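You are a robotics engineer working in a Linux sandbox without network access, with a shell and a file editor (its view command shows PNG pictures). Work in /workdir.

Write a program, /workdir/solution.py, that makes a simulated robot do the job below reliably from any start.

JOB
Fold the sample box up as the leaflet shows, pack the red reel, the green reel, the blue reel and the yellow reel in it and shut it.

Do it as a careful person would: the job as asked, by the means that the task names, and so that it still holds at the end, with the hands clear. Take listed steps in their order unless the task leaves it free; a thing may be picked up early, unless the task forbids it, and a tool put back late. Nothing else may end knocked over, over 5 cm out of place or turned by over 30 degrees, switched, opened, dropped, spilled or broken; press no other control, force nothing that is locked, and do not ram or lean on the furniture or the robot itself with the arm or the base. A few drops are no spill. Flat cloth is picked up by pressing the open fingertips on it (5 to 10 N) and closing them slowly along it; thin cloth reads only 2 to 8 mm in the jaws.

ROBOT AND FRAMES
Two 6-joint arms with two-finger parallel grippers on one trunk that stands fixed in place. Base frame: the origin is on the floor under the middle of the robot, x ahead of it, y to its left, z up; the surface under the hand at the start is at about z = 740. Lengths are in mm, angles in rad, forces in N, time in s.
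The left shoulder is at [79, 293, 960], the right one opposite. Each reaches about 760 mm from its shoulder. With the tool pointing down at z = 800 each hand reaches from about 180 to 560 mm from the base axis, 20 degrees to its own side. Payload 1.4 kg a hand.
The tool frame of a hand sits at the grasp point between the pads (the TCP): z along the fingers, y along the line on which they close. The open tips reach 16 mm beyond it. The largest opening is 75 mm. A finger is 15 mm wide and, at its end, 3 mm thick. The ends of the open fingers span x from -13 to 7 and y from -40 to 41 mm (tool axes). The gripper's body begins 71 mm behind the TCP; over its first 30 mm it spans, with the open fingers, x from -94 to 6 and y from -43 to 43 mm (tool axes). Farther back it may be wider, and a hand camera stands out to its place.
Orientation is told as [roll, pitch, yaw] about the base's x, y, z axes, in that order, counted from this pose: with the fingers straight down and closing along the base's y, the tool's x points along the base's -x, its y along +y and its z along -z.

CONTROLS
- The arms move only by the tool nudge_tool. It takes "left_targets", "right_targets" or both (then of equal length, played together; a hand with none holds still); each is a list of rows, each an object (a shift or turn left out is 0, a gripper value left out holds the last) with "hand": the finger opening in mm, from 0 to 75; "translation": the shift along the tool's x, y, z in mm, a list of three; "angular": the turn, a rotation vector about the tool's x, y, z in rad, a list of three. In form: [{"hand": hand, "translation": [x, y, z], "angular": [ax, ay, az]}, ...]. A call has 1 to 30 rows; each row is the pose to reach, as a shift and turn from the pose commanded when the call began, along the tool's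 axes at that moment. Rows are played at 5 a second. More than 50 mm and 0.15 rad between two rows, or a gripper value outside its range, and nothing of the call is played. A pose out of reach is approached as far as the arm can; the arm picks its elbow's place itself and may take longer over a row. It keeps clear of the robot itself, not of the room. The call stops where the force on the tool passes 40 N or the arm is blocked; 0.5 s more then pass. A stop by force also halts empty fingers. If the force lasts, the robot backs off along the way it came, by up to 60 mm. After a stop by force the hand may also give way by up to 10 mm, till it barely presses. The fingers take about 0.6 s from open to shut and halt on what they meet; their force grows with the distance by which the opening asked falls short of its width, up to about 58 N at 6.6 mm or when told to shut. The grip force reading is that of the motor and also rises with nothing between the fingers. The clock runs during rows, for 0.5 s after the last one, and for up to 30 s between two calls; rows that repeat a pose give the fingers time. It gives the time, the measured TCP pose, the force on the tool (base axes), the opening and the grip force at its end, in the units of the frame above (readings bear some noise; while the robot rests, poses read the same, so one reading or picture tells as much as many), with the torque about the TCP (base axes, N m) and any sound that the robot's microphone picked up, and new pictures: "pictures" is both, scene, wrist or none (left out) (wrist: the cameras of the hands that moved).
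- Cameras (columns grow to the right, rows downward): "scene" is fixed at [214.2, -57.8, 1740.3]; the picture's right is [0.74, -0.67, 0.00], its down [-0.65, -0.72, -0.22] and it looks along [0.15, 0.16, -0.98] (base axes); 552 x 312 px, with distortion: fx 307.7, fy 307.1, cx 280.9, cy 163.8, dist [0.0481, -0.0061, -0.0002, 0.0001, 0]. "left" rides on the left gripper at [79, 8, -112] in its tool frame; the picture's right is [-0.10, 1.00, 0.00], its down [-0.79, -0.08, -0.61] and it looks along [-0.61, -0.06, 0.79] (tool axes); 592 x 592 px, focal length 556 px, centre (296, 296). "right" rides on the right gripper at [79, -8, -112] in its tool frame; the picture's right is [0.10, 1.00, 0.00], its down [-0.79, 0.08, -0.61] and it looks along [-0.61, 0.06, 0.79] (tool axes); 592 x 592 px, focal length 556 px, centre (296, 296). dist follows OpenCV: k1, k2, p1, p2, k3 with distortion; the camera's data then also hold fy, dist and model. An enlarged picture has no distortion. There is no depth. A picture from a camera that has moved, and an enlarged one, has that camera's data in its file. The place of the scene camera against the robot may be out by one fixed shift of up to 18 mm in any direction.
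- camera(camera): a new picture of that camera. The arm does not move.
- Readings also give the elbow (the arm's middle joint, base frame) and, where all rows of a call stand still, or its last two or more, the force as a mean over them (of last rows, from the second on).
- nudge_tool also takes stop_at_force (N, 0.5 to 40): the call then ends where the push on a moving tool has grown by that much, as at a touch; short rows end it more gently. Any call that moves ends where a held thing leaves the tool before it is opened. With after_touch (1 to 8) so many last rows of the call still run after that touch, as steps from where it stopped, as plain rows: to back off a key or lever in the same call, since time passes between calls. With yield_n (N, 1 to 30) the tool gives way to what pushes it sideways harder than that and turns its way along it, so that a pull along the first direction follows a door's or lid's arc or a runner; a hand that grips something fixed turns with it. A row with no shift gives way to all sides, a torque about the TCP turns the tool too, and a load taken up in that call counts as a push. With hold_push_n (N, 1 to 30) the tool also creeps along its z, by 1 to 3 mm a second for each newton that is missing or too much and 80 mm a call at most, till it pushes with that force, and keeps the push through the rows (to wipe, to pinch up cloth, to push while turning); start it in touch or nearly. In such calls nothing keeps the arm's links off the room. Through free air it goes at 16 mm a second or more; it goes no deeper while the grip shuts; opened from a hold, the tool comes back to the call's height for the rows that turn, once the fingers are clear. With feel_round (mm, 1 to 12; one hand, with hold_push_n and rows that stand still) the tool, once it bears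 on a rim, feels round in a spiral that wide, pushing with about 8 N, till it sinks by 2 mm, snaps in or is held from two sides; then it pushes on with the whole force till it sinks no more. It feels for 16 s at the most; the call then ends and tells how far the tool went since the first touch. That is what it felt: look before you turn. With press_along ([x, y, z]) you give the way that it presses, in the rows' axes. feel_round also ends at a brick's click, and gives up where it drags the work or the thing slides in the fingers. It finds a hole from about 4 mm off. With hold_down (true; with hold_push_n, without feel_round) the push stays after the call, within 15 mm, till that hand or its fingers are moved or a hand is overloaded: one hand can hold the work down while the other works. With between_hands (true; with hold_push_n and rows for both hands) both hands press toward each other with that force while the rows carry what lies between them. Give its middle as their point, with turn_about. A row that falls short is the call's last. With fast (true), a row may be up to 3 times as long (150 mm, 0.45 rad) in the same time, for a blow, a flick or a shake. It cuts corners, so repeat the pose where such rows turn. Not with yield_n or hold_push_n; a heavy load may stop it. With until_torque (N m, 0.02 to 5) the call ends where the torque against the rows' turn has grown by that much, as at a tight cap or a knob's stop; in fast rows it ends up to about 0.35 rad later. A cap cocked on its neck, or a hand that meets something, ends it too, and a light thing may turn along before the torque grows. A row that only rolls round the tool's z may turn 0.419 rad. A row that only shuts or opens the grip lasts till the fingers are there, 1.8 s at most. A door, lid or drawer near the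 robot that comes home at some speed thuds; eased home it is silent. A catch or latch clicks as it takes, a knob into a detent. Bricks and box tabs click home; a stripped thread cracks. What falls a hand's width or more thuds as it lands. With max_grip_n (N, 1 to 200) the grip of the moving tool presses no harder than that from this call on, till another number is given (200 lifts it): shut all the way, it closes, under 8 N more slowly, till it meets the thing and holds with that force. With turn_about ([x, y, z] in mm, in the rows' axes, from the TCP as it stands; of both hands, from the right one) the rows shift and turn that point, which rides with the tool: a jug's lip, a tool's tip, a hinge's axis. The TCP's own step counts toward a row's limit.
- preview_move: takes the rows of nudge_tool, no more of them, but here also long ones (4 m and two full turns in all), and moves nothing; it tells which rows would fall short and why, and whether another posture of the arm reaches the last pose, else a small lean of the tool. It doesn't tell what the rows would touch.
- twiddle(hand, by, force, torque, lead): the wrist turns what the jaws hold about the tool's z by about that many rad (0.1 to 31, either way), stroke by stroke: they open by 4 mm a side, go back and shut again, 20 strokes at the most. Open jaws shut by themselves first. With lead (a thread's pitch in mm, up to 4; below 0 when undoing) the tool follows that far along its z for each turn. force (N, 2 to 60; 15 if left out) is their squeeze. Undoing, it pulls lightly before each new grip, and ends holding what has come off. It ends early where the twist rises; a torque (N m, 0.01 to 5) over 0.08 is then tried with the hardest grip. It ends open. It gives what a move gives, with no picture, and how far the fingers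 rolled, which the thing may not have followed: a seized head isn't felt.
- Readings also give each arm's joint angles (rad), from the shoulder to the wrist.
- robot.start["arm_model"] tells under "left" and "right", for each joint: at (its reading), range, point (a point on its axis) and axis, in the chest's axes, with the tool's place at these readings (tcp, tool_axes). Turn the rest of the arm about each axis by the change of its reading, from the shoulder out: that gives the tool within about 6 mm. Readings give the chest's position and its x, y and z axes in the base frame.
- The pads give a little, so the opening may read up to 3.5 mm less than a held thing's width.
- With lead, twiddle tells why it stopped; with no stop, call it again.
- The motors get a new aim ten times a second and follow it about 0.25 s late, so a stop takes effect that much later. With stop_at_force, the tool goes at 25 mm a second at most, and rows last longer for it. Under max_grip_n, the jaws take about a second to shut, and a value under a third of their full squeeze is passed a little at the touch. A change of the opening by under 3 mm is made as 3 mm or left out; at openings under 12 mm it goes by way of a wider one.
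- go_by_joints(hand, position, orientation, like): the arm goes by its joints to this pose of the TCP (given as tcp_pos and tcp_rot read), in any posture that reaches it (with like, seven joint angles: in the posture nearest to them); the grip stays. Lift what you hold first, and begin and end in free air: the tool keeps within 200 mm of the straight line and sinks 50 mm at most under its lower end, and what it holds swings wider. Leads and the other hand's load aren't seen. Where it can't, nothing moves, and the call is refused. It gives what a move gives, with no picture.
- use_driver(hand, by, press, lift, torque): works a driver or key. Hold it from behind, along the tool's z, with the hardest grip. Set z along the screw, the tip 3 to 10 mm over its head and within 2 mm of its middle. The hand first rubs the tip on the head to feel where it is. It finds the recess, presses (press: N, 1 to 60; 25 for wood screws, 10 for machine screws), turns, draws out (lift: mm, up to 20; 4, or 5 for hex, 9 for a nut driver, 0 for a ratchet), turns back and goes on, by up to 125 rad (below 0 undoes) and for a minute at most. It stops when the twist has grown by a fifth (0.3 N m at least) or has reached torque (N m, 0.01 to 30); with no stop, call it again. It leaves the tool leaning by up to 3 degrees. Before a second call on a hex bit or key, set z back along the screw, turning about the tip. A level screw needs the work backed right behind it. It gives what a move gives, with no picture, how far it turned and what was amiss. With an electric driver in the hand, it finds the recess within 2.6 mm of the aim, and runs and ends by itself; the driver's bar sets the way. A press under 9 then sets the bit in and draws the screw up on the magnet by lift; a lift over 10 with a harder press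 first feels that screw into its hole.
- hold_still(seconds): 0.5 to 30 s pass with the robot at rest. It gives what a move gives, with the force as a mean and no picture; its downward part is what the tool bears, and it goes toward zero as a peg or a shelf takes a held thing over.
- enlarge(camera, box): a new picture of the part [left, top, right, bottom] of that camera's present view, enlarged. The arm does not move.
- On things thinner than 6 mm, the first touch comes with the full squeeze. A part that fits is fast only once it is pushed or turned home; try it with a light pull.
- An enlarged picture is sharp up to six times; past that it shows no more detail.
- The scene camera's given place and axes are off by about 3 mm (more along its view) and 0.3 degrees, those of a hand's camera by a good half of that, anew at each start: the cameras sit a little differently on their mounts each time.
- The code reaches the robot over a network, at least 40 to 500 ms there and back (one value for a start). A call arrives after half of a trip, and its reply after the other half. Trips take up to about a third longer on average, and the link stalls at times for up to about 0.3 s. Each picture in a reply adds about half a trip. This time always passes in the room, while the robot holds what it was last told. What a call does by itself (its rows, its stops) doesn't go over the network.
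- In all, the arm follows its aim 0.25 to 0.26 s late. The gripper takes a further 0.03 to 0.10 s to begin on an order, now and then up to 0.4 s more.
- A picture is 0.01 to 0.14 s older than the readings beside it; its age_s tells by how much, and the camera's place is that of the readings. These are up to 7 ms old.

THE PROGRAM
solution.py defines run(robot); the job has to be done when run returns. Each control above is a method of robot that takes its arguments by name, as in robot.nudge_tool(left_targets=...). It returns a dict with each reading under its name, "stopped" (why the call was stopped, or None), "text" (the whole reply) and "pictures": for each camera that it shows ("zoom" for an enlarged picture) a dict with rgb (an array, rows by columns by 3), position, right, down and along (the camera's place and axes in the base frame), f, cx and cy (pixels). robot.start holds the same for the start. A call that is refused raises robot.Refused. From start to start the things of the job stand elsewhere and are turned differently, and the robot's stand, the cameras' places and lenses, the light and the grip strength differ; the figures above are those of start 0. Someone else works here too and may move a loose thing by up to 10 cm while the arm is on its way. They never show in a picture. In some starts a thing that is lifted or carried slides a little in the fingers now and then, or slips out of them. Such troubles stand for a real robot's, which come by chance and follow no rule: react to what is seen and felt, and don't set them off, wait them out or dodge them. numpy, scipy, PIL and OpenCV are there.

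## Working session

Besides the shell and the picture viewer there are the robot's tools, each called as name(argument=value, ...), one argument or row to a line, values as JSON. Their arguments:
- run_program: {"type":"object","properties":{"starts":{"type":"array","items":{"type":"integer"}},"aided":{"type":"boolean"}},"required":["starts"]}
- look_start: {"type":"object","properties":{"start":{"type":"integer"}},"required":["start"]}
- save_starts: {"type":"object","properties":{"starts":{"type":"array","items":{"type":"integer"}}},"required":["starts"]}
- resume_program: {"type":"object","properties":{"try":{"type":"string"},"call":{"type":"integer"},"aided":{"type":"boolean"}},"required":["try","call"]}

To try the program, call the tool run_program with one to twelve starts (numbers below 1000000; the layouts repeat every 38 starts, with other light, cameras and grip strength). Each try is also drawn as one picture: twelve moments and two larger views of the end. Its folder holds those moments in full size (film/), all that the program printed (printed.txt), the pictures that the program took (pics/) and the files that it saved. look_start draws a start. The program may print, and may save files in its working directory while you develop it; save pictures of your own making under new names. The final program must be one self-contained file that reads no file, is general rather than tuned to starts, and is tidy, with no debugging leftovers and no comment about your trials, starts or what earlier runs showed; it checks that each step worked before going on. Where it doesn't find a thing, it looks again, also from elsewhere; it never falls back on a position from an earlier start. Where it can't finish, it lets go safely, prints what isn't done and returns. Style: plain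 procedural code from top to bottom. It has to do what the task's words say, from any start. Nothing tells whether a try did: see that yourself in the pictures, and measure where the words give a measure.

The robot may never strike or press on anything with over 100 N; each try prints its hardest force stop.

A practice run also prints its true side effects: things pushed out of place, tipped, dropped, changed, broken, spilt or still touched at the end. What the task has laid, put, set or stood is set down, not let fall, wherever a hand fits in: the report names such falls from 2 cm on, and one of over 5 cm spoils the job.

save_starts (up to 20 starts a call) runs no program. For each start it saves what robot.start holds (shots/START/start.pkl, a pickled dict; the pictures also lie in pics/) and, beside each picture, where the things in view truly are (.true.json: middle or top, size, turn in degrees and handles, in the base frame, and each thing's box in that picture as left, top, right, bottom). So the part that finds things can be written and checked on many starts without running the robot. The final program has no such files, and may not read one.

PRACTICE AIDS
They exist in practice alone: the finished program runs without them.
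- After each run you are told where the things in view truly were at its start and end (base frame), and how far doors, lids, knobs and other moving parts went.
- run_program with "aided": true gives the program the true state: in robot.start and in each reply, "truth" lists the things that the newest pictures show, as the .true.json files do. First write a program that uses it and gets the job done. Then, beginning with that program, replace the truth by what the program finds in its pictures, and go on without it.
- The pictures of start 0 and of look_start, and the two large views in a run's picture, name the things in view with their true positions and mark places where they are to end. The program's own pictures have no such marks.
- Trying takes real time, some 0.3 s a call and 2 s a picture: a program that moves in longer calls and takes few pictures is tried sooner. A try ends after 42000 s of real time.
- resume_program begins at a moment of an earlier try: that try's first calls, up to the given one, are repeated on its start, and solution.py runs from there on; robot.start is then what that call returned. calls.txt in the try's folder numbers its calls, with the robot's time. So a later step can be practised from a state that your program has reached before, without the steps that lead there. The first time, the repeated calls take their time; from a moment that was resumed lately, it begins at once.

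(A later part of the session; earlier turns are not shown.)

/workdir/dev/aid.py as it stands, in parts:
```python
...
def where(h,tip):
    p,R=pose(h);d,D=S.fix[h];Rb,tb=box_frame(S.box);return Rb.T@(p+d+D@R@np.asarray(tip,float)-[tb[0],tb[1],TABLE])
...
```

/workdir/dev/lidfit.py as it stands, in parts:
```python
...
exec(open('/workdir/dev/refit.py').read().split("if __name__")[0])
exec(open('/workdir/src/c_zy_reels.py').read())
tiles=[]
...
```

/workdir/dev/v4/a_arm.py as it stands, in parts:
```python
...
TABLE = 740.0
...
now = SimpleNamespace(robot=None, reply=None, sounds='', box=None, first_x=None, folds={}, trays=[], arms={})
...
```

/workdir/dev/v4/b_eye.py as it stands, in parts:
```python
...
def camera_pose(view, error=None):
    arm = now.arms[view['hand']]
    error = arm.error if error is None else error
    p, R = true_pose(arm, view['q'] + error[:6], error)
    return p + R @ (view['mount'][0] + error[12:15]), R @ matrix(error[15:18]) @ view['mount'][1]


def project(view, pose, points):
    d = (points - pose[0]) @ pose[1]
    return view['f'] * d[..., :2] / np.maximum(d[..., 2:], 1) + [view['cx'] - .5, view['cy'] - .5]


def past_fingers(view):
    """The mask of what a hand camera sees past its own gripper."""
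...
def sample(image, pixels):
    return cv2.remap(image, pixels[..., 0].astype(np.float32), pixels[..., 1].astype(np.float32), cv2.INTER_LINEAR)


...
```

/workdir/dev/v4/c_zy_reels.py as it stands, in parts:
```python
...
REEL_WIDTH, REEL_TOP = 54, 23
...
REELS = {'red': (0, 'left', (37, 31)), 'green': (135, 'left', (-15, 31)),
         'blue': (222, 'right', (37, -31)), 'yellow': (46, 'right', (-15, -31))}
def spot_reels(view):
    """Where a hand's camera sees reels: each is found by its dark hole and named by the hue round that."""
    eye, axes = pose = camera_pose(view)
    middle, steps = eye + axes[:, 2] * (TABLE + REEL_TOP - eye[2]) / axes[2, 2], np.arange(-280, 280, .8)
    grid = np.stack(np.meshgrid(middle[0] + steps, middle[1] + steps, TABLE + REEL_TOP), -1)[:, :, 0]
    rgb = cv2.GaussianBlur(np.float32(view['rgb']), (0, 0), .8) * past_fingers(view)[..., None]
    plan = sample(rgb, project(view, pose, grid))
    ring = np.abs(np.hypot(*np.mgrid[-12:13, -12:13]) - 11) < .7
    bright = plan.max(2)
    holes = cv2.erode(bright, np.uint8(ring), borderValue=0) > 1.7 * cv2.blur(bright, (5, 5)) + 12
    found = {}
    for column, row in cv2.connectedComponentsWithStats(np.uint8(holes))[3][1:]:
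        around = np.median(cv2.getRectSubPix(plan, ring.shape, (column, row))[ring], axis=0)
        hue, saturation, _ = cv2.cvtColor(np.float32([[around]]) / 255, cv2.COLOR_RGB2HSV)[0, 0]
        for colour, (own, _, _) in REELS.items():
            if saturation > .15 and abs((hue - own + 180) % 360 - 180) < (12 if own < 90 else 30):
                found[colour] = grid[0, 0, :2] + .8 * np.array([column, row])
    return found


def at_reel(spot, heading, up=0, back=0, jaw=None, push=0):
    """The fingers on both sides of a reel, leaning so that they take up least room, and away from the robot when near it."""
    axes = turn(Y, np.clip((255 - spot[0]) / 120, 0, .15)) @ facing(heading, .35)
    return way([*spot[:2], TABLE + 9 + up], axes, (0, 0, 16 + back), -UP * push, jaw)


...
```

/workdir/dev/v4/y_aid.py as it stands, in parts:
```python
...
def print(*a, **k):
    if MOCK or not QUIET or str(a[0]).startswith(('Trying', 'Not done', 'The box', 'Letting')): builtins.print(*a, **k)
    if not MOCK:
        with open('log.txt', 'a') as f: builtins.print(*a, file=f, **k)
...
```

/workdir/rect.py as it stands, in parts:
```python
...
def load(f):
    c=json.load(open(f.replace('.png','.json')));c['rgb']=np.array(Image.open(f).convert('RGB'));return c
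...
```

```bash
cd /workdir && cat src/y_aid.py; cat dev/mock.py; ls dev; nproc; cat go.sh gap.sh mk.sh
```

```text
# ================================================================ development aids
import pickle, os, time
np.set_printoptions(precision=2, suppress=True, linewidth=190)
NAMES = {'inner wall': 'inner', 'wall top': 'top', 'front wall': 'front', 'back wall': 'back', 'left lid wing': 'left wing', 'right lid wing': 'right wing', 'lid flap': 'tuck'}
_call = call
now.count = 0; now.truth = []; now.shots = []
MOCK = bool(os.environ.get('MOCK'))
import builtins
def print(*a, **k):
    if MOCK or not QUIET or str(a[0]).startswith(('Trying', 'Not done', 'The box', 'Letting')): builtins.print(*a, **k)
    if not MOCK:
        with open('log.txt', 'a') as f: builtins.print(*a, file=f, **k)
QUIET = False
def call(control, **a):
    r = _call(control, **a); now.count += 1
    if r.get('truth'): now.truth = list({**{t['name']: t for t in now.truth}, **{t['name']: t for t in r['truth']}}.values())
    odd = [l for l in r['text'].split('\n') if not l.startswith(('left_', 'right_', 'chest', 't:', 'left joints', 'right joints')) and l.strip()]
    if odd and control == 'nudge_tool': print('   TEXT', now.count, odd)
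    return r
def note(*a):
    if not MOCK: print('  .', *a)
def true_box():
    if MOCK and now.box is not None: return now.box
    for t in now.truth:
        if t['name'] == 'sample box': return np.array([t['centre'][0], t['centre'][1], np.radians((t['yaw'] + 180) % 180 - 90)])
    return now.box
def true_folds():
    out = {}
    for t in now.truth:
        if 'now' in t and t['name'].startswith('sample box '):
            n = t['name'][11:]; out['tuck' if 'tuck' in n else NAMES.get(n, n)] = t['now']
    return out
def scene(): call('camera', camera='scene')
def zoom(u=0, v=0, size=200):
    c = call('camera', camera='scene')['pictures']['scene']; d = (in_box(u, v, 20) - c['position']) @ np.column_stack([c['right'], c['down'], c['along']])
    x, y = c['f'] * d[:2] / d[2] + [c['cx'], c['cy']]; k = size * c['f'] / d[2]
    return call('enlarge', camera='scene', box=[int(max(0, x - k * 1.3)), int(max(0, y - k * .75)), int(x + k * 1.3), int(y + k * .75)])['pictures']['zoom']
def state(tag, *hands, look=True):
    if MOCK: return
    if look: scene()
    s = f'{tag} #{now.count}'
    for h in hands:
        w = now.arms[h].goal; p, R = tool_pose(h)
        s += f" {h[0]} e{(turn(UP, now.box[2]).T @ (p + R @ w['tip'] - w['at'])).round().astype(int).tolist()} F{np.round(now.reply[h + '_force']).astype(int).tolist()} o{opening(h)} g{now.reply[h + '_grasp_force']:.0f}".replace(', ', ',')
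    b = [t for t in now.truth if t['name'] == 'sample box']
    if b: s += f" | {b[0]['centre'][0]:.0f},{b[0]['centre'][1]:.0f},{b[0]['centre'][2]:.0f} y{b[0]['yaw'] + 90:.0f} t{b[0]['tilt']}"
    seen = vars(now).setdefault('shown', {}); new = {n: a for n, a in true_folds().items() if abs(a - seen.get(n, 0)) > 1.5}; seen.update(new)
    s += ' ' + ' '.join((''.join(w[0] for w in n.split()) if ' ' in n else n) + f'={a:.0f}' for n, a in sorted(new.items()))
    print(s)
def save(name):
    if MOCK: return
    pickle.dump({k: v for k, v in vars(now).items() if k not in ('robot', 'shots')}, open(f'ck{now.count}.pkl', 'wb'))
def restore(robot, path):
    vars(now).update(pickle.load(open(path if '/' in path else f'/workdir/ck/{path}.pkl', 'rb'))); now.robot = robot
    for a in now.arms.values(): a.load_from = None; a.limits[2, 0] = LEAST_ELBOW
    if MOCK: robot.adopt(now)
    elif abs(robot.start['t'] - now.reply['t']) > .8: print('RESUME MISMATCH', robot.start['t'], now.reply['t'])
short = lambda n: ''.join(w[0] for w in n.split()) if ' ' in n else n
def wrap(name, after=None, before=None):
    f = globals()[name]
    def g(*a, **k):
        if before: before(*a, **k)
        r = f(*a, **k)
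        if after: after(r, *a, **k)
        return r
    globals()[name] = g
def boxerr():
    e = (now.box - true_box()) * [1, 1, 57.3]; return f"{now.box[0]:.0f},{now.box[1]:.0f},{now.box[2] * 57.3:.0f} err {e[0]:.1f},{e[1]:.1f},{e[2]:.1f}"
def after_survey(r, hand, look, *creases, **k):
    t = true_folds(); print(f'  see #{now.count}', hand[0], boxerr(), ' '.join(f"{short(n)}={now.folds[n]:.0f}({t.get(n, np.nan):.0f})" for n in creases), len(r))
    pickle.dump(dict(views=[{k: x for k, x in v.items() if k != 'maps'} for v in r], creases=creases, folds=now.before, true=t, box=true_box(), after=(now.box, dict(now.folds))), open(f'survey{now.count}.pkl', 'wb'))
    for n in creases:
        if n in t and abs(now.folds[n] - t[n]) > 5 and t[n] > -5:
            print('  WRONG', n)
            if CHEAT: now.folds[n] = t[n]
CHEAT = False
def before_step(what, *a):
    now.step = [j[0] for j in JOB].index(what); print(f'== {now.step} {what} #{now.count}'); save('')
def resume(robot, path, first=None, last=99):
    restore(robot, path)
    for task in JOB[now.step if first is None else first:last + 1]:
        if not attempt(*task): return print('FAILED')
wrap('attempt', before=before_step)
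if not MOCK:
    wrap('survey', after_survey, lambda *a, **k: vars(now).update(before=dict(now.folds), truth=[]))
    wrap('locate', lambda r: print('  locate', boxerr()))
    wrap('place_box', lambda r, *a: r or print('  no fit', now.count))
    wrap('read_creases', lambda r, v, n: r or print('  no angle', n, now.count))
    wrap('read_lid', lambda r, v, n: r or print('  no lid', now.count))
    wrap('match_outline', lambda r, *a: r or print('  no match', now.count))
    wrap('find_tray', lambda r, h: print('  tray', r[0].round(), [t['centre'][:2] for t in now.truth if 'tray' in t['name']]))
    wrap('fit_errors', lambda r, *a: setattr(now, 'misses', r))
    wrap('calibrate', lambda r, h: print('  cal', len(now.misses), round(max(now.misses), 2), boxerr()))
else:
    import sys
    def match_outline(*a): return True
    def fit_errors(*a): return [0]
    def locate(): now.box = true_box()
    study = lambda hand: shoot(hand); read_lid = lambda v, c: now.folds.update(back=87, lid=92) or True; read_creases = lambda v, c: [now.folds.setdefault(n, 0) for n in c] or True
    def place_box(view, *a):
        if os.environ.get('OFF'):
            e = np.array(eval(os.environ['OFF'])); p = vars(now).get('place')
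            if p and is_at(p): now.box = np.array([p[1 + int(e[0])], berth(p)[1] + e[1] * 13, e[2] * .041])
        view['box'] = now.box
        return True
    wrap('get_ready', before=lambda h, p, *a: setattr(now, 'place', p))
    wrap('set_tabs', lambda r: setattr(now, 'sounds', 'click'))
    now.put = {}
    wrap('put', lambda r, hand, u, v: now.put.update({c: (u, v) for c in REELS if REELS[c][2] == (u, v)}))

_leaning = leaning
def leaning(arm, w, q, lo, hi):
    r = _leaning(arm, w, q, lo, hi); p, R = true_pose(arm, r[0]); a = np.linalg.norm(vector(R @ w['axes'].T))
    if a > .03 and vars(now).get('leant') != now.count: now.leant = now.count; print('   lean', now.count, round(a, 2), r[1], w['at'].round(), r[0])
    return r

def room(hand, w):
    arm = now.arms[hand]; p = w['at'] - w['axes'] @ w['tip']; q = posture(hand, p, w['axes']); q, miss = inverse(arm, p, w['axes'], q)
    r = np.minimum(q - arm.limits[:, 0], arm.limits[:, 1] - q)
    return f'{r.min():5.2f}j{r.argmin()}' if miss < 1 else '  far  '
if MOCK:
    lag = lambda hand: np.zeros(3)
    needed_push = lambda hand, most: np.zeros(3)
    if os.environ.get('NOPUSH'): STIFFNESS = STIFFNESS * 1000

def tab(tag, *hands):
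    if MOCK: return
    f = {}
    for c in ('scene', 'right', 'left'):
        call('camera', camera=c); f.update(true_folds())
        if c == 'scene': state(tag, *hands, look=False)
        if {'front', 'top', 'inner'} <= set(f): break
    if {'front', 'top', 'inner'} <= set(f):
        R, s = panel_pose('inner', f); print('      f/t/i', f['front'], f['top'], f['inner'], 'tab', (R @ [-173.9, 0, 0] + s)[[0, 2]].round(1))
    else: print(f)

RECT = {'base': (-71.6, 71.5, -81.5, 81.5), 'front': (-119.7, -71.6, -81.8, 81.8), 'top': (-126.4, -119.7, -78.2, 78.2), 'inner': (-171, -126.4, -77, 77),
        'back': (71.5, 119.6, -80.8, 80.8), 'lid': (119.6, 250.7, -76.9, 76.9), 'tuck': (250.7, 290.2, -65, 65), 'left side': (-68.2, 68.2, 81.5, 128.1),
        'left front ear': (-127, -68.2, 84, 126.4), 'left back ear': (68.2, 122.6, 84, 126.4), 'left wing': (150, 235, 76.9, 115.8)}
RECT.update({n.replace('left', 'right'): (a, b, -d, -c) for n, (a, b, c, d) in RECT.items() if 'left' in n})
def hull_points(o):
    t = np.linspace(0, 1, 39)[:, None]; out = []
    for s in 1, -1:
        a = np.array([[7, o / 2, 16], [7, o / 2 + 3, 16], [-8, o / 2 + 3, 16], [-8, o / 2, 16]]); b = np.array([[7, o / 2, -60], [7, o / 2 + 27, -60], [-80, o / 2 + 27, -60], [-80, o / 2, -60]])
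        for i in range(4):
            for k in np.linspace(0, 1, 7)[:-1]:
                out.append(((a[i] * (1 - k) + a[(i + 1) % 4] * k) * (1 - t) + (b[i] * (1 - k) + b[(i + 1) % 4] * k) * t) * [1, s, 1])
    g = lambda x, y, z: np.stack(np.meshgrid(x, y, z), -1).reshape(-1, 3)
    w = max(o / 2 + 27, 43)
    out += [g(np.linspace(-94, 7, 18), np.linspace(-w, w, 18), [-62, -75]), g([-60, -30, 7], np.linspace(-65, 65, 20), [-80, -100]), g(np.linspace(60, 100, 8), np.linspace(-30, 30, 10), [-105, -125])]
    return np.concatenate(out)
def clearance(p, R, o, folds, limit=12):
    P = (hull_points(o) @ R.T + p - in_box(0, 0, 0)) @ turn(UP, now.box[2]); H = hull_points(o); out = {}
    for n, (a, b, c, d) in RECT.items():
        Q, s = panel_pose(n, folds); L = (P - s) @ Q
        e = np.abs(L - [(a + b) / 2, (c + d) / 2, 0]) - [(b - a) / 2, (d - c) / 2, 1.4]
        dist = np.linalg.norm(e.clip(0), axis=1) + e.max(1).clip(max=0)
        if dist.min() < limit: out[n] = f'{dist.min():.0f}@{H[dist.argmin()].round().astype(int).tolist()}'.replace(' ', '')
    if P[:, 2].min() < limit: out['table'] = f'{P[:, 2].min():.0f}'
    return out
def clear_way(w, folds, o=None, limit=12): return clearance(w['at'] - w['axes'] @ w['tip'], w['axes'], w['jaw'] if o is None else o, {**now.folds, **folds}, limit)

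_shoot = shoot
def shoot(hand):
    v = _shoot(hand)
    if not MOCK:
        now.shots.append(dict(view=v, arms=pickle.loads(pickle.dumps(now.arms)), box=now.box, folds=dict(now.folds), truth=now.truth, first_x=now.first_x, trays=now.trays, count=now.count, caller=[f.name for f in __import__('traceback').extract_stack()[-8:]]))
        pickle.dump(now.shots.pop(), open(f'view{now.count}.pkl', 'wb'))
    return v
if MOCK:
    def spot_reels(view):
        r = [np.array(t['centre'][:2]) for f in ('scene', 'left', 'right') for t in __import__('json').load(open(f"/workdir/shots/{__import__('sys').argv[1]}/pics/000_{f}.true.json"))['things'] if t['name'] == 'reel']
        r = sorted({tuple(p) for p in r}, key=lambda p: -p[1])
        return {c: in_box(*now.put[c], 0)[:2] if c in now.put else np.array(p) for c, p in zip(REELS, r)}
    _grip = grip
    def grip(hand, w, force):
        o = _grip(hand, w, force)
        if w['tip'][2] == 16 and abs(w['at'][2] - 749) < .1: o = now.reply[hand + '_opening'] = now.arms[hand].goal['jaw'] = 53
        return o
def restore_view(robot, path):
    v = pickle.load(open(path, 'rb')); now.robot, now.reply = robot, robot.start
    now.arms, now.box, now.folds, now.count, now.truth, now.first_x = v['arms'], v['box'], v['folds'], v['count'], v['truth'], v.get('first_x') or v['box'][0]
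    for a in now.arms.values(): a.load_from = None; a.limits[2, 0] = LEAST_ELBOW
    now.trays = v.get('trays', [])
    if MOCK: robot.adopt(now)
def trace(*hands, cams=('scene',), every=1):
    """state after each move"""
    global move
    plain = vars(trace).setdefault('plain', move)
    def traced(**k):
        try: plain(**k)
        finally:
            trace.n += 1
            if not MOCK and trace.n % every == 0:
                for c in cams: call('camera', camera=c)
                state('   ', *hands, look=False)
    trace.n = 0; move = traced if hands else plain
def after(robot, run, n):
    """resumes right after the survey that ended at call n"""
    restore_view(robot, f'/workdir/runs/{run}/view{n}.pkl'); s = pickle.load(open(f'/workdir/runs/{run}/survey{n}.pkl', 'rb'))
    now.box, now.folds = s.get('after', (np.mean([v['box'] for v in s['views']], axis=0), {**now.folds, **{c: s['true'][c] for c in s['creases']}}))

def tip(panel='tuck', chain=('back', 'lid', 'tuck'), end=290.2):
    if MOCK: return
    now.truth = []
    for c in 'scene', 'left', 'right':
        call('camera', camera=c); f = true_folds()
        if set(chain) <= set(f): break
    state('  ', 'left', 'right', look=False)
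    R, s = panel_pose(panel, f); print('       ', [f.get(k) for k in chain], 'tip', (R @ [end, 0, 0] + s)[[0, 2]].round(1), 'push', now.arms['left'].goal['push'].round(1))
def tabtip(): tip('inner', ('front', 'top', 'inner'), -173.9)
import sys,pickle,json,runpy,numpy as np,os
sys.path.insert(0,'/workdir/dev')
exec(open('/workdir/dev/kin.py').read())
from links import *
HAND=np.load('/workdir/ck/hand.npy')
def near(B,k):
    (a,ra),(b,rb)=B;d=np.linalg.norm(a[k][:,None]-b[k],axis=2)-ra[:,None]-rb;i,j=np.unravel_index(d.argmin(),d.shape);H=np.r_[HAND,HAND[HAND[:,1]==1]]
    return [(int(H[n,0]),*H[n,2:5].round().astype(int).tolist()) for n in(i,j)],a[k][i].round().tolist()
class Refused(Exception):pass
class Mock:
    Refused=Refused
    def __init__(s,n):
        s.start=pickle.load(open(f'/workdir/shots/{n}/start.pkl','rb'));s.r=dict(s.start);s.m={h:make_model(s.start,h) for h in('left','right')}
        s.truth=json.load(open(f'/workdir/shots/{n}/pics/000_scene.true.json'))['things'];s.start['truth']=s.truth;s.n=0
        s.pose={h:(np.array(s.r[h+'_tcp_pos']),rpy(s.r[h+'_tcp_rot'])) for h in s.m}
        s.q={h:ik(s.m[h],*s.pose[h],np.array(s.r[h+'_joint angles'])[JOINTS])[0] for h in s.m}
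    def out(s,pics=()):
        s.n+=1;r=dict(s.r,truth=s.truth,stopped=None,text='',pictures={k:s.start['pictures'].get(k,s.start['pictures']['scene']) for k in pics})
        for h in s.m:
            q=np.zeros(7);q[JOINTS]=s.q[h];r[h+'_joint angles']=q.tolist();r[h+'_tcp_pos']=s.pose[h][0].tolist();r[h+'_tcp_rot']=to_rpy(s.pose[h][1]).tolist()
        s.r=r;return r
    def nudge_tool(s,**a):
        hs=[h for h in s.m if h+'_targets' in a];T={h:[(s.q[h],*s.pose[h],s.r[h+'_opening'])] if h not in hs else [] for h in s.m}
        for h in hs:
            rows=a[h+'_targets'];assert 1<=len(rows)<=30;p0,R=s.pose[h];last=s.pose[h];bad=set();gap=99;where=[]
            for w in rows:
                p=p0+R@w.get('translation',[0,0,0]);Rn=R@Rot.from_rotvec(w.get('angular',[0,0,0])).as_matrix()
                assert np.linalg.norm(p-last[0])<=50 and np.linalg.norm(rotvec(last[1].T@Rn))<=.15,'long row';last=p,Rn
                s.q[h],e,mg=ik(s.m[h],p,Rn,s.q[h])
                if e>1 or mg.min()<0:bad.add(f'limit j{mg.argmin()}' if mg.min()<0 else 'reach')
                o=w.get('hand',s.r[h+'_opening']);assert 0<=w.get('hand',0)<=75;o=69 if o==0 and s.r[h+'_opening']>=66 and p[2]<765 else max(o,2.5);s.r[h+'_opening']=o
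                T[h].append((s.q[h],p,Rn,o));c=o/2+3.5;V=np.array([[7,c,16],[-8,c,16],[7,c+23,-60],[-80,c+23,-60],[-94,max(c+23,43),-75],[7,72,-100],[86,45,-108],[100,20,-125],[7,20,-100]])
                V=np.r_[V,V*[1,-1,1]]@Rn.T+p;t=np.linspace(0,1,12)[:,None,None];n=len(V)//2
                P=np.concatenate([(V[[i,i+n]]*t+V[[j,j+n]]*(1-t)).reshape(-1,3) for i,j in[(0,2),(1,3),(3,4),(2,5),(6,7),(6,8)]])
                z=P[(P[:,2]>775)&(P[:,2]<856),0]
                if len(z) and z.min()<166:gap,where=min((gap,where),(z.min()-164,p.round().tolist()));bad.add('platform')
            if bad:print('   MOCK',s.n,h,bad,round(gap),where or p.round())
            s.pose[h]=last
        B=[]
        for h,t in T.items():
            t=t*(len(rows)//len(t));fs=[link_frames(s.m[h]['pt'],s.m[h]['ax'],s.m[h]['at'],*r[:3]) for r in t]
            B.append(balls(HAND,(np.array([[f[0] for f in g] for g in fs]),np.array([[f[1] for f in g] for g in fs])),np.array([r[3] for r in t]),h))
        g=gaps(*B)
        if g.min()<float(os.environ.get('GAP',10)):print('   ARMS',s.n,round(g.min()),[T[h][min(g.argmin(),len(T[h])-1)][1].round().tolist() for h in T],near(B,g.argmin()))
        k=a.get('pictures');return s.out({'wrist':hs,'both':hs+['scene'],'scene':['scene']}.get(k,()))
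    def go_by_joints(s,hand,position,orientation,like=None):
        s.pose[hand]=np.array(position),rpy(orientation);s.q[hand]=ik(s.m[hand],*s.pose[hand],s.q[hand],200)[0];return s.out()
    def adopt(s,now):
        s.r=dict(now.reply);s.truth=now.truth
        for h,a in now.arms.items():
            s.pose[h]=a.sent;s.q[h]=a.aim.copy();s.m[h]=dict(at=a.zero,lim=a.limits,pt=a.points,ax=a.axes,p=a.tcp,R=a.tool)
    def camera(s,camera):return s.out([camera])
    def enlarge(s,camera,box):return s.out(['zoom'])
    def hold_still(s,seconds):return s.out()
    def preview_move(s,**a):return s.out()
os.makedirs('/tmp/mock',exist_ok=True);os.chdir('/tmp/mock')
g=runpy.run_path('/workdir/solution.py');G=g['run'].__globals__
for k in():
    if k in G:G[k]=lambda *a,**k:None
m=Mock(int(sys.argv[1]));g['run'](m);print('mock ok',m.n,'calls')
a_arm_v2.py
aid.py
b_eye_v1.py
cal0.pkl
cal1.pkl
e1.py
e10.py
e11.py
e12.py
e13.py
e14.py
e15.py
e2.py
e3.py
e4.py
e5.py
e6.py
e7.py
e8.py
e9.py
evalsurvey.py
fit2.py
fitpairs.py
kin.py
lid_fork.py
lidfit.py
lidfit2.py
links.py
load.py
mock.py
mot.py
mot2.py
reangle.py
recal.py
refit.py
resid.py
resid2.py
resurvey.py
sheet.py
src_old9
steps.py
t1.py
t10.py
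t11.py
t12.py
t13.py
t14.py
t2.py
t3.py
t4.py
t5.py
t6.py
t7.py
t8.py
t9.py
tv.py
v3
v4
vis.py
2
./mk.sh dev/kin.py dev/mot.py dev/vis.py dev/aid.py dev/mot2.py dev/steps.py "$@"
#!/bin/bash
# least arm gaps, commanded and actual, and other flags
cd /workdir; for n in "" 1; do NOPUSH=$n GAP=${3:-25} ./b.sh $1 ${2:-7} 400 > /tmp/gap.txt; echo "nopush=$n: $(grep ARMS /tmp/gap.txt | awk '{printf "%s:%s ",$2,$3}')"; [ -z "$n" ] && grep -v ARMS /tmp/gap.txt | tail -${4:-8}; done
#!/bin/bash
cd /workdir; cat "$@" > solution.py; python3 -c "import ast;ast.parse(open('solution.py').read())"
```

```bash
cd /workdir && ls runs | tail -30 && ls runs/119_start12 | head -100 | tr '\n' ' ' && tail -40 runs/119_start12/log.txt
```

```text
101_start3
102_start3
103_start3
104_start3
105_start3
106_start3
107_start3
108_start3
109_start3
110_start3
111_start1
111_start12
111_start14
111_start7
112_start1
113_start1
113_start12
113_start4
114_start4
115_start1
116_start4
117_start1
118_start1
119_start12
119_start16
119_start2
119_start8
120_start12
121_start12
122_start12
calls.txt ck1088.pkl ck1144.pkl ck1165.pkl ck1184.pkl ck145.pkl ck2.pkl ck582.pkl ck616.pkl ck650.pkl ck731.pkl ck826.pkl ck91.pkl ck987.pkl film film.png log.txt pics printed.txt solution.py survey1002.pkl survey1013.pkl survey1024.pkl survey1037.pkl survey1048.pkl survey106.pkl survey1087.pkl survey1092.pkl survey1096.pkl survey1107.pkl survey1143.pkl survey1148.pkl survey1164.pkl survey1169.pkl survey1183.pkl survey1188.pkl survey1202.pkl survey144.pkl survey149.pkl survey162.pkl survey175.pkl survey213.pkl survey226.pkl survey239.pkl survey277.pkl survey290.pkl survey303.pkl survey341.pkl survey354.pkl survey367.pkl survey405.pkl survey418.pkl survey431.pkl survey46.pkl survey469.pkl survey482.pkl survey495.pkl survey533.pkl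 survey546.pkl survey58.pkl survey581.pkl survey586.pkl survey615.pkl survey620.pkl survey649.pkl survey654.pkl survey666.pkl survey728.pkl survey735.pkl survey747.pkl survey758.pkl survey769.pkl survey797.pkl survey825.pkl survey830.pkl survey841.pkl survey852.pkl survey863.pkl survey874.pkl survey885.pkl survey896.pkl survey907.pkl survey918.pkl survey929.pkl survey940.pkl survey95.pkl survey986.pkl survey991.pkl view1000.pkl view1002.pkl view1011.pkl view1013.pkl view1022.pkl view1024.pkl view1035.pkl view1037.pkl view104.pkl view1046.pkl view1048.pkl view106.pkl   see #1024 r 262,18,-2 err 1.2,3.8,1.2 rw=7(5) 2
  see #1037 r 262,29,0 err 0.9,4.2,1.1 rw=7(5) 2
    break_crease #1044 | 262,25,742 y0 t0 rw=21
  see #1048 r 263,30,1 err 1.2,4.6,1.3 rw=21(21) 2
    sweep #1081 | 262,25,742 y0 t0 rw=91
  see #1087 r 264,30,1 err 1.9,4.7,1.3 rw=92(91) 2
== 9 crease the back wall #1088
  see #1092 l 265,27,2 err 2.6,2.4,1.7 back=0(-0) 2
  see #1096 l 262,29,2 err 0.2,4.0,1.7  2
  see #1107 l 361,16,1 err 0.3,5.6,1.5  2
  see #1143 l 364,16,1 err 2.7,5.0,1.9 back=38(37) 2
== 10 pack the red reel #1144
  see #1148 l 361,16,1 err 0.5,5.1,1.6  2
  see #1164 l 360,16,1 err -0.6,5.2,1.8  2
== 11 pack the green reel #1165
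  see #1169 l 361,16,1 err 0.2,4.9,1.7  2
  see #1183 l 360,16,1 err -0.5,5.3,1.8  2
== 12 pack the blue reel #1184
  see #1188 r 361,17,0 err 0.2,6.5,1.3  2
  see #1202 r 361,17,0 err 0.4,6.4,1.2  2
  no fit 1230
  no fit 1232
  no fit 1234
  no fit 1236
  no fit 1238
Trying to pack the blue reel: the box is not as it should be.
  no fit 1250
  no fit 1252
  no fit 1254
  no fit 1256
Trying to pack the blue reel: the box is not as it should be.
  no fit 1264
  no fit 1266
  no fit 1268
  locate 288,-158,2 err -141.5,-184.5,85.5
  no fit 1272
  no fit 1274
  no fit 1276
Trying to pack the blue reel: the box is not as it should be.
Not done: pack the blue reel, pack the yellow reel, shut the lid.
```

```bash
cd /workdir && cat > dev/reelcheck.py <<'E'
# runs spot_reels on all saved views after the back crease and compares with the truth
import sys,pickle,glob,re,os,numpy as np,runpy,cv2
os.chdir('/workdir')
src=''.join(open(f).read() for f in ['src/a_arm.py','src/b_eye.py']+sorted(glob.glob('src/c_*.py')))
G={};exec(src,G);now=G['now']
files=[f for p in sys.argv[1:] for f in sorted(glob.glob(f'runs/{p}/view*.pkl'),key=lambda s:int(re.findall(r'(\d+)\.pkl',s)[0]))]
for f in files:
    v=pickle.load(open(f,'rb'))
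    c=v.get('caller',[])
    if not ({'pack','search','pick'}&set(c)) and v['folds'].get('back',0)<20: continue
    now.arms,now.box,now.folds=v['arms'],v['box'],v['folds']
    r=G['spot_reels'](v['view'])
    t=[np.array(t['centre'][:2]) for t in v['truth'] if t['name']=='reel' or 'reel' in t['name']]
    print(f[5:],v['view']['hand'][0],[x for x in c if x in('pack','search','pick','survey','shut_lid')],{k:(p.round().astype(int).tolist()) for k,p in r.items()})
E
python3 dev/reelcheck.py 119_start12 119_start8 2>&1 | cut -c1-200
```

```text
119_start12/view36.pkl l ['search'] {}
119_start12/view38.pkl l ['search'] {'red': [315, 353], 'green': [336, 441]}
119_start12/view41.pkl r ['search'] {'yellow': [445, -222], 'blue': [367, -178]}
119_start12/view1141.pkl l ['survey'] {'yellow': [457, -233], 'blue': [372, -205]}
119_start12/view1143.pkl l ['survey'] {}
119_start12/view1146.pkl l ['pack', 'survey'] {}
119_start12/view1148.pkl l ['pack', 'survey'] {}
119_start12/view1150.pkl l ['pack', 'search'] {'green': [331, 438]}
119_start12/view1152.pkl l ['pack', 'search'] {'red': [309, 353], 'green': [330, 441]}
119_start12/view1154.pkl l ['pack', 'pick'] {'red': [309, 352], 'green': [329, 438]}
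119_start12/view1162.pkl l ['pack', 'survey'] {'red': [396, 47]}
119_start12/view1164.pkl l ['pack', 'survey'] {'red': [397, 48]}
119_start12/view1167.pkl l ['pack', 'survey'] {'red': [396, 46]}
119_start12/view1169.pkl l ['pack', 'survey'] {'red': [397, 49]}
119_start12/view1171.pkl l ['pack', 'search'] {'green': [331, 438]}
119_start12/view1173.pkl l ['pack', 'pick'] {'green': [330, 442]}
119_start12/view1181.pkl l ['pack', 'survey'] {'green': [345, 48], 'red': [397, 47]}
119_start12/view1183.pkl l ['pack', 'survey'] {'green': [345, 49], 'red': [398, 49]}
119_start12/view1186.pkl r ['pack', 'survey'] {'green': [345, 49], 'red': [398, 50]}
119_start12/view1188.pkl r ['pack', 'survey'] {'green': [344, 49], 'red': [397, 49]}
119_start12/view1190.pkl r ['pack', 'search'] {'yellow': [451, -239], 'blue': [368, -210]}
119_start12/view1192.pkl r ['pack', 'pick'] {'yellow': [451, -233], 'blue': [368, -207]}
119_start12/view1200.pkl r ['pack', 'survey'] {'green': [345, 49], 'red': [398, 50]}
119_start12/view1202.pkl r ['pack', 'survey'] {'blue': [400, -17], 'green': [344, 49], 'red': [397, 49]}
119_start12/view1204.pkl r ['pack', 'search'] {'yellow': [451, -239]}
119_start12/view1206.pkl r ['pack', 'search'] {'yellow': [449, -240]}
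119_start12/view1208.pkl r ['pack', 'search'] {'yellow': [452, -243]}
119_start12/view1210.pkl r ['pack', 'search'] {'yellow': [454, -236]}
119_start12/view1212.pkl r ['pack', 'search'] {}
119_start12/view1214.pkl r ['pack', 'search'] {'yellow': [453, -236]}
119_start12/view1216.pkl r ['pack', 'search'] {'yellow': [456, -238]}
119_start12/view1218.pkl r ['pack', 'search'] {'blue': [400, -19], 'green': [344, 47]}
119_start12/view1220.pkl r ['pack', 'pick'] {'blue': [401, -17], 'red': [398, 50]}
119_start12/view1228.pkl r ['pack', 'survey'] {'blue': [398, -12], 'red': [460, 17], 'green': [444, 68]}
119_start12/view1230.pkl r ['pack', 'survey'] {'blue': [397, -13], 'red': [459, 16], 'green': [441, 69]}
119_start12/view1232.pkl r ['pack', 'survey'] {'blue': [397, -14], 'red': [459, 15]}
119_start12/view1234.pkl r ['pack', 'survey'] {'blue': [397, -14], 'red': [459, 15]}
119_start12/view1236.pkl r ['pack', 'survey'] {'blue': [398, -14], 'red': [460, 15], 'green': [444, 66]}
119_start12/view1238.pkl r ['pack', 'survey'] {'blue': [397, -14], 'red': [460, 15], 'green': [442, 66]}
119_start12/view1246.pkl r ['pack', 'survey'] {'yellow': [375, -117], 'blue': [398, -13], 'red': [460, 16], 'green': [444, 67]}
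119_start12/view1248.pkl r ['pack', 'survey'] {'blue': [397, -13], 'red': [460, 16]}
119_start12/view1250.pkl r ['pack', 'survey'] {'blue': [399, -13], 'red': [461, 16], 'green': [445, 68]}
119_start12/view1252.pkl r ['pack', 'survey'] {'blue': [399, -13], 'red': [461, 16], 'green': [445, 68]}
119_start12/view1254.pkl r ['pack', 'survey'] {'blue': [399, -13], 'red': [462, 16], 'green': [445, 67]}
119_start12/view1256.pkl r ['pack', 'survey'] {'blue': [399, -14], 'red': [461, 15], 'green': [445, 67]}
119_start12/view1264.pkl r ['pack', 'survey'] {'blue': [399, -12], 'red': [461, 17], 'green': [445, 68]}
119_start12/view1266.pkl r ['pack', 'survey'] {'blue': [398, -13], 'red': [460, 16], 'green': [443, 67]}
119_start12/view1268.pkl r ['pack', 'survey'] {'blue': [399, -13], 'red': [461, 16], 'green': [444, 67]}
119_start12/view1272.pkl r ['pack', 'survey'] {}
119_start12/view1274.pkl r ['pack', 'survey'] {'blue': [394, -19], 'red': [455, 11]}
119_start12/view1276.pkl r ['pack', 'survey'] {'yellow': [452, -234], 'blue': [394, -17]}
119_start8/view36.pkl l ['search'] {'red': [437, 264]}
119_start8/view38.pkl l ['search'] {'red': [438, 262]}
119_start8/view40.pkl l ['search'] {'red': [437, 266]}
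119_start8/view42.pkl l ['search'] {'green': [477, 182], 'red': [439, 263]}
119_start8/view45.pkl r ['search'] {'yellow': [401, -392], 'blue': [358, -313]}
119_start8/view733.pkl l ['survey'] {'yellow': [402, -386], 'blue': [359, -307]}
119_start8/view735.pkl l ['survey'] {'blue': [362, -309]}
119_start8/view738.pkl l ['pack', 'survey'] {}
119_start8/view740.pkl l ['pack', 'survey'] {}
119_start8/view742.pkl l ['pack', 'search'] {'red': [435, 265]}
119_start8/view744.pkl l ['pack', 'pick'] {'red': [438, 233]}
119_start8/view746.pkl l ['pack', 'pick'] {'green': [474, 184], 'red': [437, 233]}
119_start8/view754.pkl l ['pack', 'survey'] {'red': [396, 30]}
119_start8/view756.pkl l ['pack', 'survey'] {'red': [395, 30]}
119_start8/view759.pkl l ['pack', 'survey'] {'red': [395, 29]}
119_start8/view761.pkl l ['pack', 'survey'] {'red': [395, 30]}
119_start8/view763.pkl l ['pack', 'search'] {}
119_start8/view765.pkl l ['pack', 'search'] {}
119_start8/view767.pkl l ['pack', 'search'] {}
119_start8/view769.pkl l ['pack', 'search'] {'green': [476, 183]}
119_start8/view771.pkl l ['pack', 'pick'] {'green': [476, 182]}
119_start8/view779.pkl l ['pack', 'survey'] {'green': [342, 29], 'red': [395, 30]}
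119_start8/view781.pkl l ['pack', 'survey'] {'green': [342, 29], 'red': [395, 30]}
119_start8/view784.pkl r ['pack', 'survey'] {'green': [342, 32], 'red': [396, 33]}
119_start8/view786.pkl r ['pack', 'survey'] {'green': [343, 30], 'red': [396, 31]}
119_start8/view788.pkl r ['pack', 'search'] {'yellow': [404, -392], 'blue': [361, -313]}
119_start8/view790.pkl r ['pack', 'pick'] {'blue': [360, -312]}
119_start8/view798.pkl r ['pack', 'survey'] {'blue': [392, -32], 'green': [342, 32], 'red': [395, 33]}
119_start8/view800.pkl r ['pack', 'survey'] {'blue': [393, -34], 'green': [342, 31], 'red': [396, 32]}
119_start8/view803.pkl r ['pack', 'survey'] {'blue': [392, -32], 'green': [342, 31], 'red': [396, 32]}
119_start8/view805.pkl r ['pack', 'survey'] {'blue': [393, -34], 'green': [342, 31], 'red': [396, 31]}
119_start8/view807.pkl r ['pack', 'search'] {'yellow': [403, -392]}
119_start8/view809.pkl r ['pack', 'pick'] {'yellow': [403, -392]}
119_start8/view817.pkl r ['pack', 'survey'] {'blue': [393, -33], 'yellow': [340, -32], 'green': [342, 31], 'red': [396, 32]}
119_start8/view819.pkl r ['pack', 'survey'] {'blue': [394, -34], 'yellow': [340, -33], 'green': [342, 31], 'red': [396, 31]}
119_start8/view822.pkl l ['shut_lid', 'survey'] {'blue': [394, -35], 'yellow': [341, -34], 'green': [342, 29], 'red': [396, 30]}
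119_start8/view824.pkl l ['shut_lid', 'survey'] {'yellow': [340, -34], 'blue': [393, -35], 'green': [342, 29], 'red': [395, 30]}
119_start8/view833.pkl l ['shut_lid', 'survey'] {'blue': [404, -36], 'yellow': [351, -34], 'green': [354, 29], 'red': [407, 29]}
119_start8/view835.pkl l ['shut_lid', 'survey'] {'blue': [404, -36], 'yellow': [351, -34], 'green': [353, 29], 'red': [407, 29]}
119_start8/view934.pkl l ['shut_lid', 'survey'] {}
119_start8/view936.pkl l ['shut_lid', 'survey'] {}
```

```bash
cd /workdir && cat > dev/reelplan.py <<'E'
import sys,pickle,glob,re,os,numpy as np,cv2
os.chdir('/workdir')
src=''.join(open(f).read() for f in ['src/a_arm.py','src/b_eye.py']+sorted(glob.glob('src/c_*.py')))
G={};exec(src,G);now=G['now'];globals().update({k:v for k,v in G.items() if not k.startswith('__')})
out=[]
for f,x,y in eval(sys.argv[1]):
    v=pickle.load(open('runs/'+f+'.pkl','rb'));now.arms,now.box,now.folds=v['arms'],v['box'],v['folds'];view=v['view']
    pose=camera_pose(view);steps=np.arange(-40,40,.8)
    grid=np.stack(np.meshgrid(x+steps,y+steps,TABLE+REEL_TOP),-1)[:,:,0]
    rgb=cv2.GaussianBlur(np.float32(view['rgb']),(0,0),.8)*past_fingers(view)[...,None]
    plan=sample(rgb,project(view,pose,grid));bright=plan.max(2)
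    ring=np.abs(np.hypot(*np.mgrid[-12:13,-12:13])-11)<.7
    e=cv2.erode(bright,np.uint8(ring),borderValue=0);b=cv2.blur(bright,(5,5));s=e-1.7*b;s[:35]=s[65:]=-99;s[:,:35]=s[:,65:]=-99
    r,c=np.unravel_index(s.argmax(),s.shape);around=np.median(cv2.getRectSubPix(plan,ring.shape,(float(c),float(r)))[ring],axis=0)
    print(f,'ringmin',e[r,c].round(),'hole',b[r,c].round(),around.round(),cv2.cvtColor(np.float32([[around]])/255,cv2.COLOR_RGB2HSV)[0,0].round(2))
    out.append(cv2.resize(plan.clip(0,255).astype(np.uint8),None,fx=2.5,fy=2.5))
cv2.imwrite('/tmp/plan.png',np.hstack(out)[...,::-1])
E
python3 dev/reelplan.py "[('119_start12/view1200',400,-17),('119_start12/view1202',400,-17),('119_start12/view1246',375,-117),('119_start8/view798',392,-32),('119_start12/view1220',344,49)]"
```

```text
119_start12/view1200 ringmin 0.0 hole 0.0 [ 53.  70. 116.] [223.7    0.54   0.45]
119_start12/view1202 ringmin 119.0 hole 3.0 [ 53.  85. 164.] [222.56   0.68   0.64]
119_start12/view1246 ringmin 57.0 hole 22.0 [87. 79. 56.] [43.72  0.36  0.34]
119_start8/view798 ringmin 140.0 hole 6.0 [ 71.  98. 165.] [222.89   0.57   0.65]
119_start12/view1220 ringmin 0.0 hole 0.0 [0. 0. 0.] [0. 0. 0.]
```

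View /tmp/plan.png

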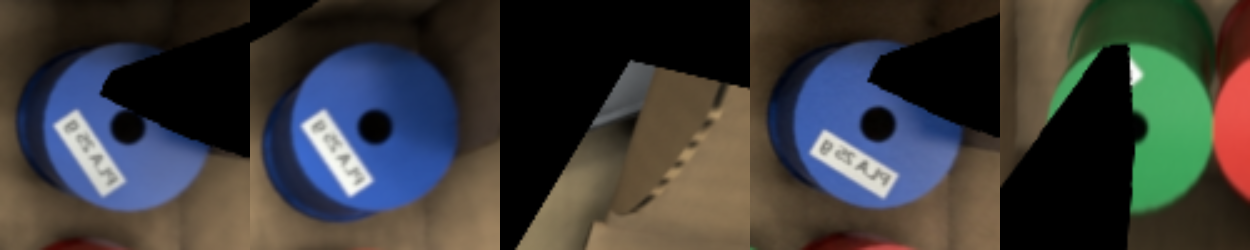

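```bash
cd /workdir && python3 - <<'E'
import re
p='src/c_zy_reels.py';s=open(p).read()
a=s.index("    rgb = cv2.GaussianBlur(np.float32(view['rgb']), (0, 0), .8) * past");b=s.index("def at_reel")
s=s[:a]+'''    pixels = project(view, pose, grid)
    plan = sample(cv2.GaussianBlur(np.float32(view['rgb']), (0, 0), .8), pixels)
    seen, bright = sample(np.float32(past_fingers(view)), pixels) > .99, plan.max(2)
    radius = np.hypot(*np.mgrid[-26:27, -26:27])
    rim = cv2.erode(np.where(seen, bright, 255), np.uint8(np.abs(radius - 11) < .7), borderValue=0)
    holes = cv2.erode(np.uint8(seen), np.uint8(radius < 7), borderValue=0) & (rim > 1.7 * cv2.blur(bright, (5, 5)) + 12)
    found, face = {}, (radius > 10) & (radius < 26)
    for column, row in cv2.connectedComponentsWithStats(holes)[3][1:]:
        around = cv2.getRectSubPix(plan * seen[..., None], radius.shape, (column, row))[face]
        hue, saturation, _ = cv2.cvtColor(around[None] / 255, cv2.COLOR_RGB2HSV)[0].T
        for colour, (own, _, _) in REELS.items():
            if np.mean((saturation > .15) & (np.abs((hue - own + 180) % 360 - 180) < (12 if own < 90 else 30))) > .5:
                found[colour] = grid[0, 0, :2] + .8 * np.array([column, row])
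    return found


'''+s[b:]
open(p,'w').write(s)
E
cat > dev/reelstat.py <<'E'
import sys,pickle,glob,re,os,numpy as np,cv2,time
os.chdir('/workdir')
def load(d):
    G={};exec(''.join(open(f).read() for f in [d+'/a_arm.py',d+'/b_eye.py']+sorted(glob.glob(d+'/c_*.py'))),G);return G
N,O=load('src'),load('dev/v4')
n=0;t0=time.time()
for f in sorted(glob.glob('runs/*/view*.pkl')):
    if int(f[5:8])<int(sys.argv[1]):continue
    v=pickle.load(open(f,'rb'));c=v.get('caller',[])
    if not ({'pack','search','pick','shut_lid'}&set(c)): continue
    r=[]
    for G in N,O:
        G['now'].arms=v['arms'];r.append(G['spot_reels'](v['view']))
    n+=1
    d={k:[x[k].round().astype(int).tolist() if k in x else None for x in r] for k in {*r[0],*r[1]} if k not in r[0] or k not in r[1] or np.linalg.norm(r[0][k]-r[1][k])>2}
    if d:print(f[5:],d)
print(n,time.time()-t0)
E
ls dev/v4; python3 dev/reelstat.py 60 | cut -c1-170 | tail -70
```

```text
a_arm.py
b_eye.py
c_steps.py
c_z_front.py
c_zy_reels.py
c_zz_lid.py
d_job.py
e0.py
e1.py
e2.py
e3.py
e4.py
e5.py
e6.py
e7.py
e8.py
e9.py
y_aid.pyTraceback (most recent call last):
  File "/workdir/dev/reelstat.py", line 9, in <module>
    v=pickle.load(open(f,'rb'));c=v.get('caller',[])
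                                  ^^^^^
AttributeError: 'list' object has no attribute 'get'
```

```bash
cd /workdir && sed -i "s/v=pickle.load(open(f,'rb'));c=v.get('caller',\[\])/v=pickle.load(open(f,'rb'));c=v.get('caller',[]) if isinstance(v,dict) else []/" dev/reelstat.py && python3 dev/reelstat.py 60 | cut -c1-170 | tail -70
```

```text
107_start3/view631.pkl {'red': [None, [503, 373]]}
113_start12/view36.pkl {'red': [[315, 351], [317, 351]]}
113_start4/view39.pkl {'green': [None, [454, 362]]}
113_start4/view674.pkl {'red': [[395, 36], None]}
113_start4/view685.pkl {'red': [[395, 36], None]}
113_start4/view729.pkl {'yellow': [None, [493, -187]]}
113_start4/view744.pkl {'red': [[398, 37], None]}
113_start4/view755.pkl {'red': [[409, 36], None]}
119_start12/view1150.pkl {'green': [None, [331, 438]], 'red': [[314, 352], None]}
119_start12/view1154.pkl {'green': [None, [329, 438]]}
119_start12/view1171.pkl {'green': [None, [331, 438]]}
119_start12/view1192.pkl {'yellow': [None, [451, -233]]}
119_start12/view1200.pkl {'blue': [[400, -15], None]}
119_start12/view1230.pkl {'green': [None, [441, 69]]}
119_start12/view1248.pkl {'green': [[440, 70], None]}
119_start12/view1274.pkl {'blue': [None, [394, -19]]}
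119_start12/view36.pkl {'red': [[316, 352], None]}
119_start2/view41.pkl {'green': [[382, 214], None]}
119_start8/view790.pkl {'yellow': [[401, -394], None]}
228 26.84575057029724
```

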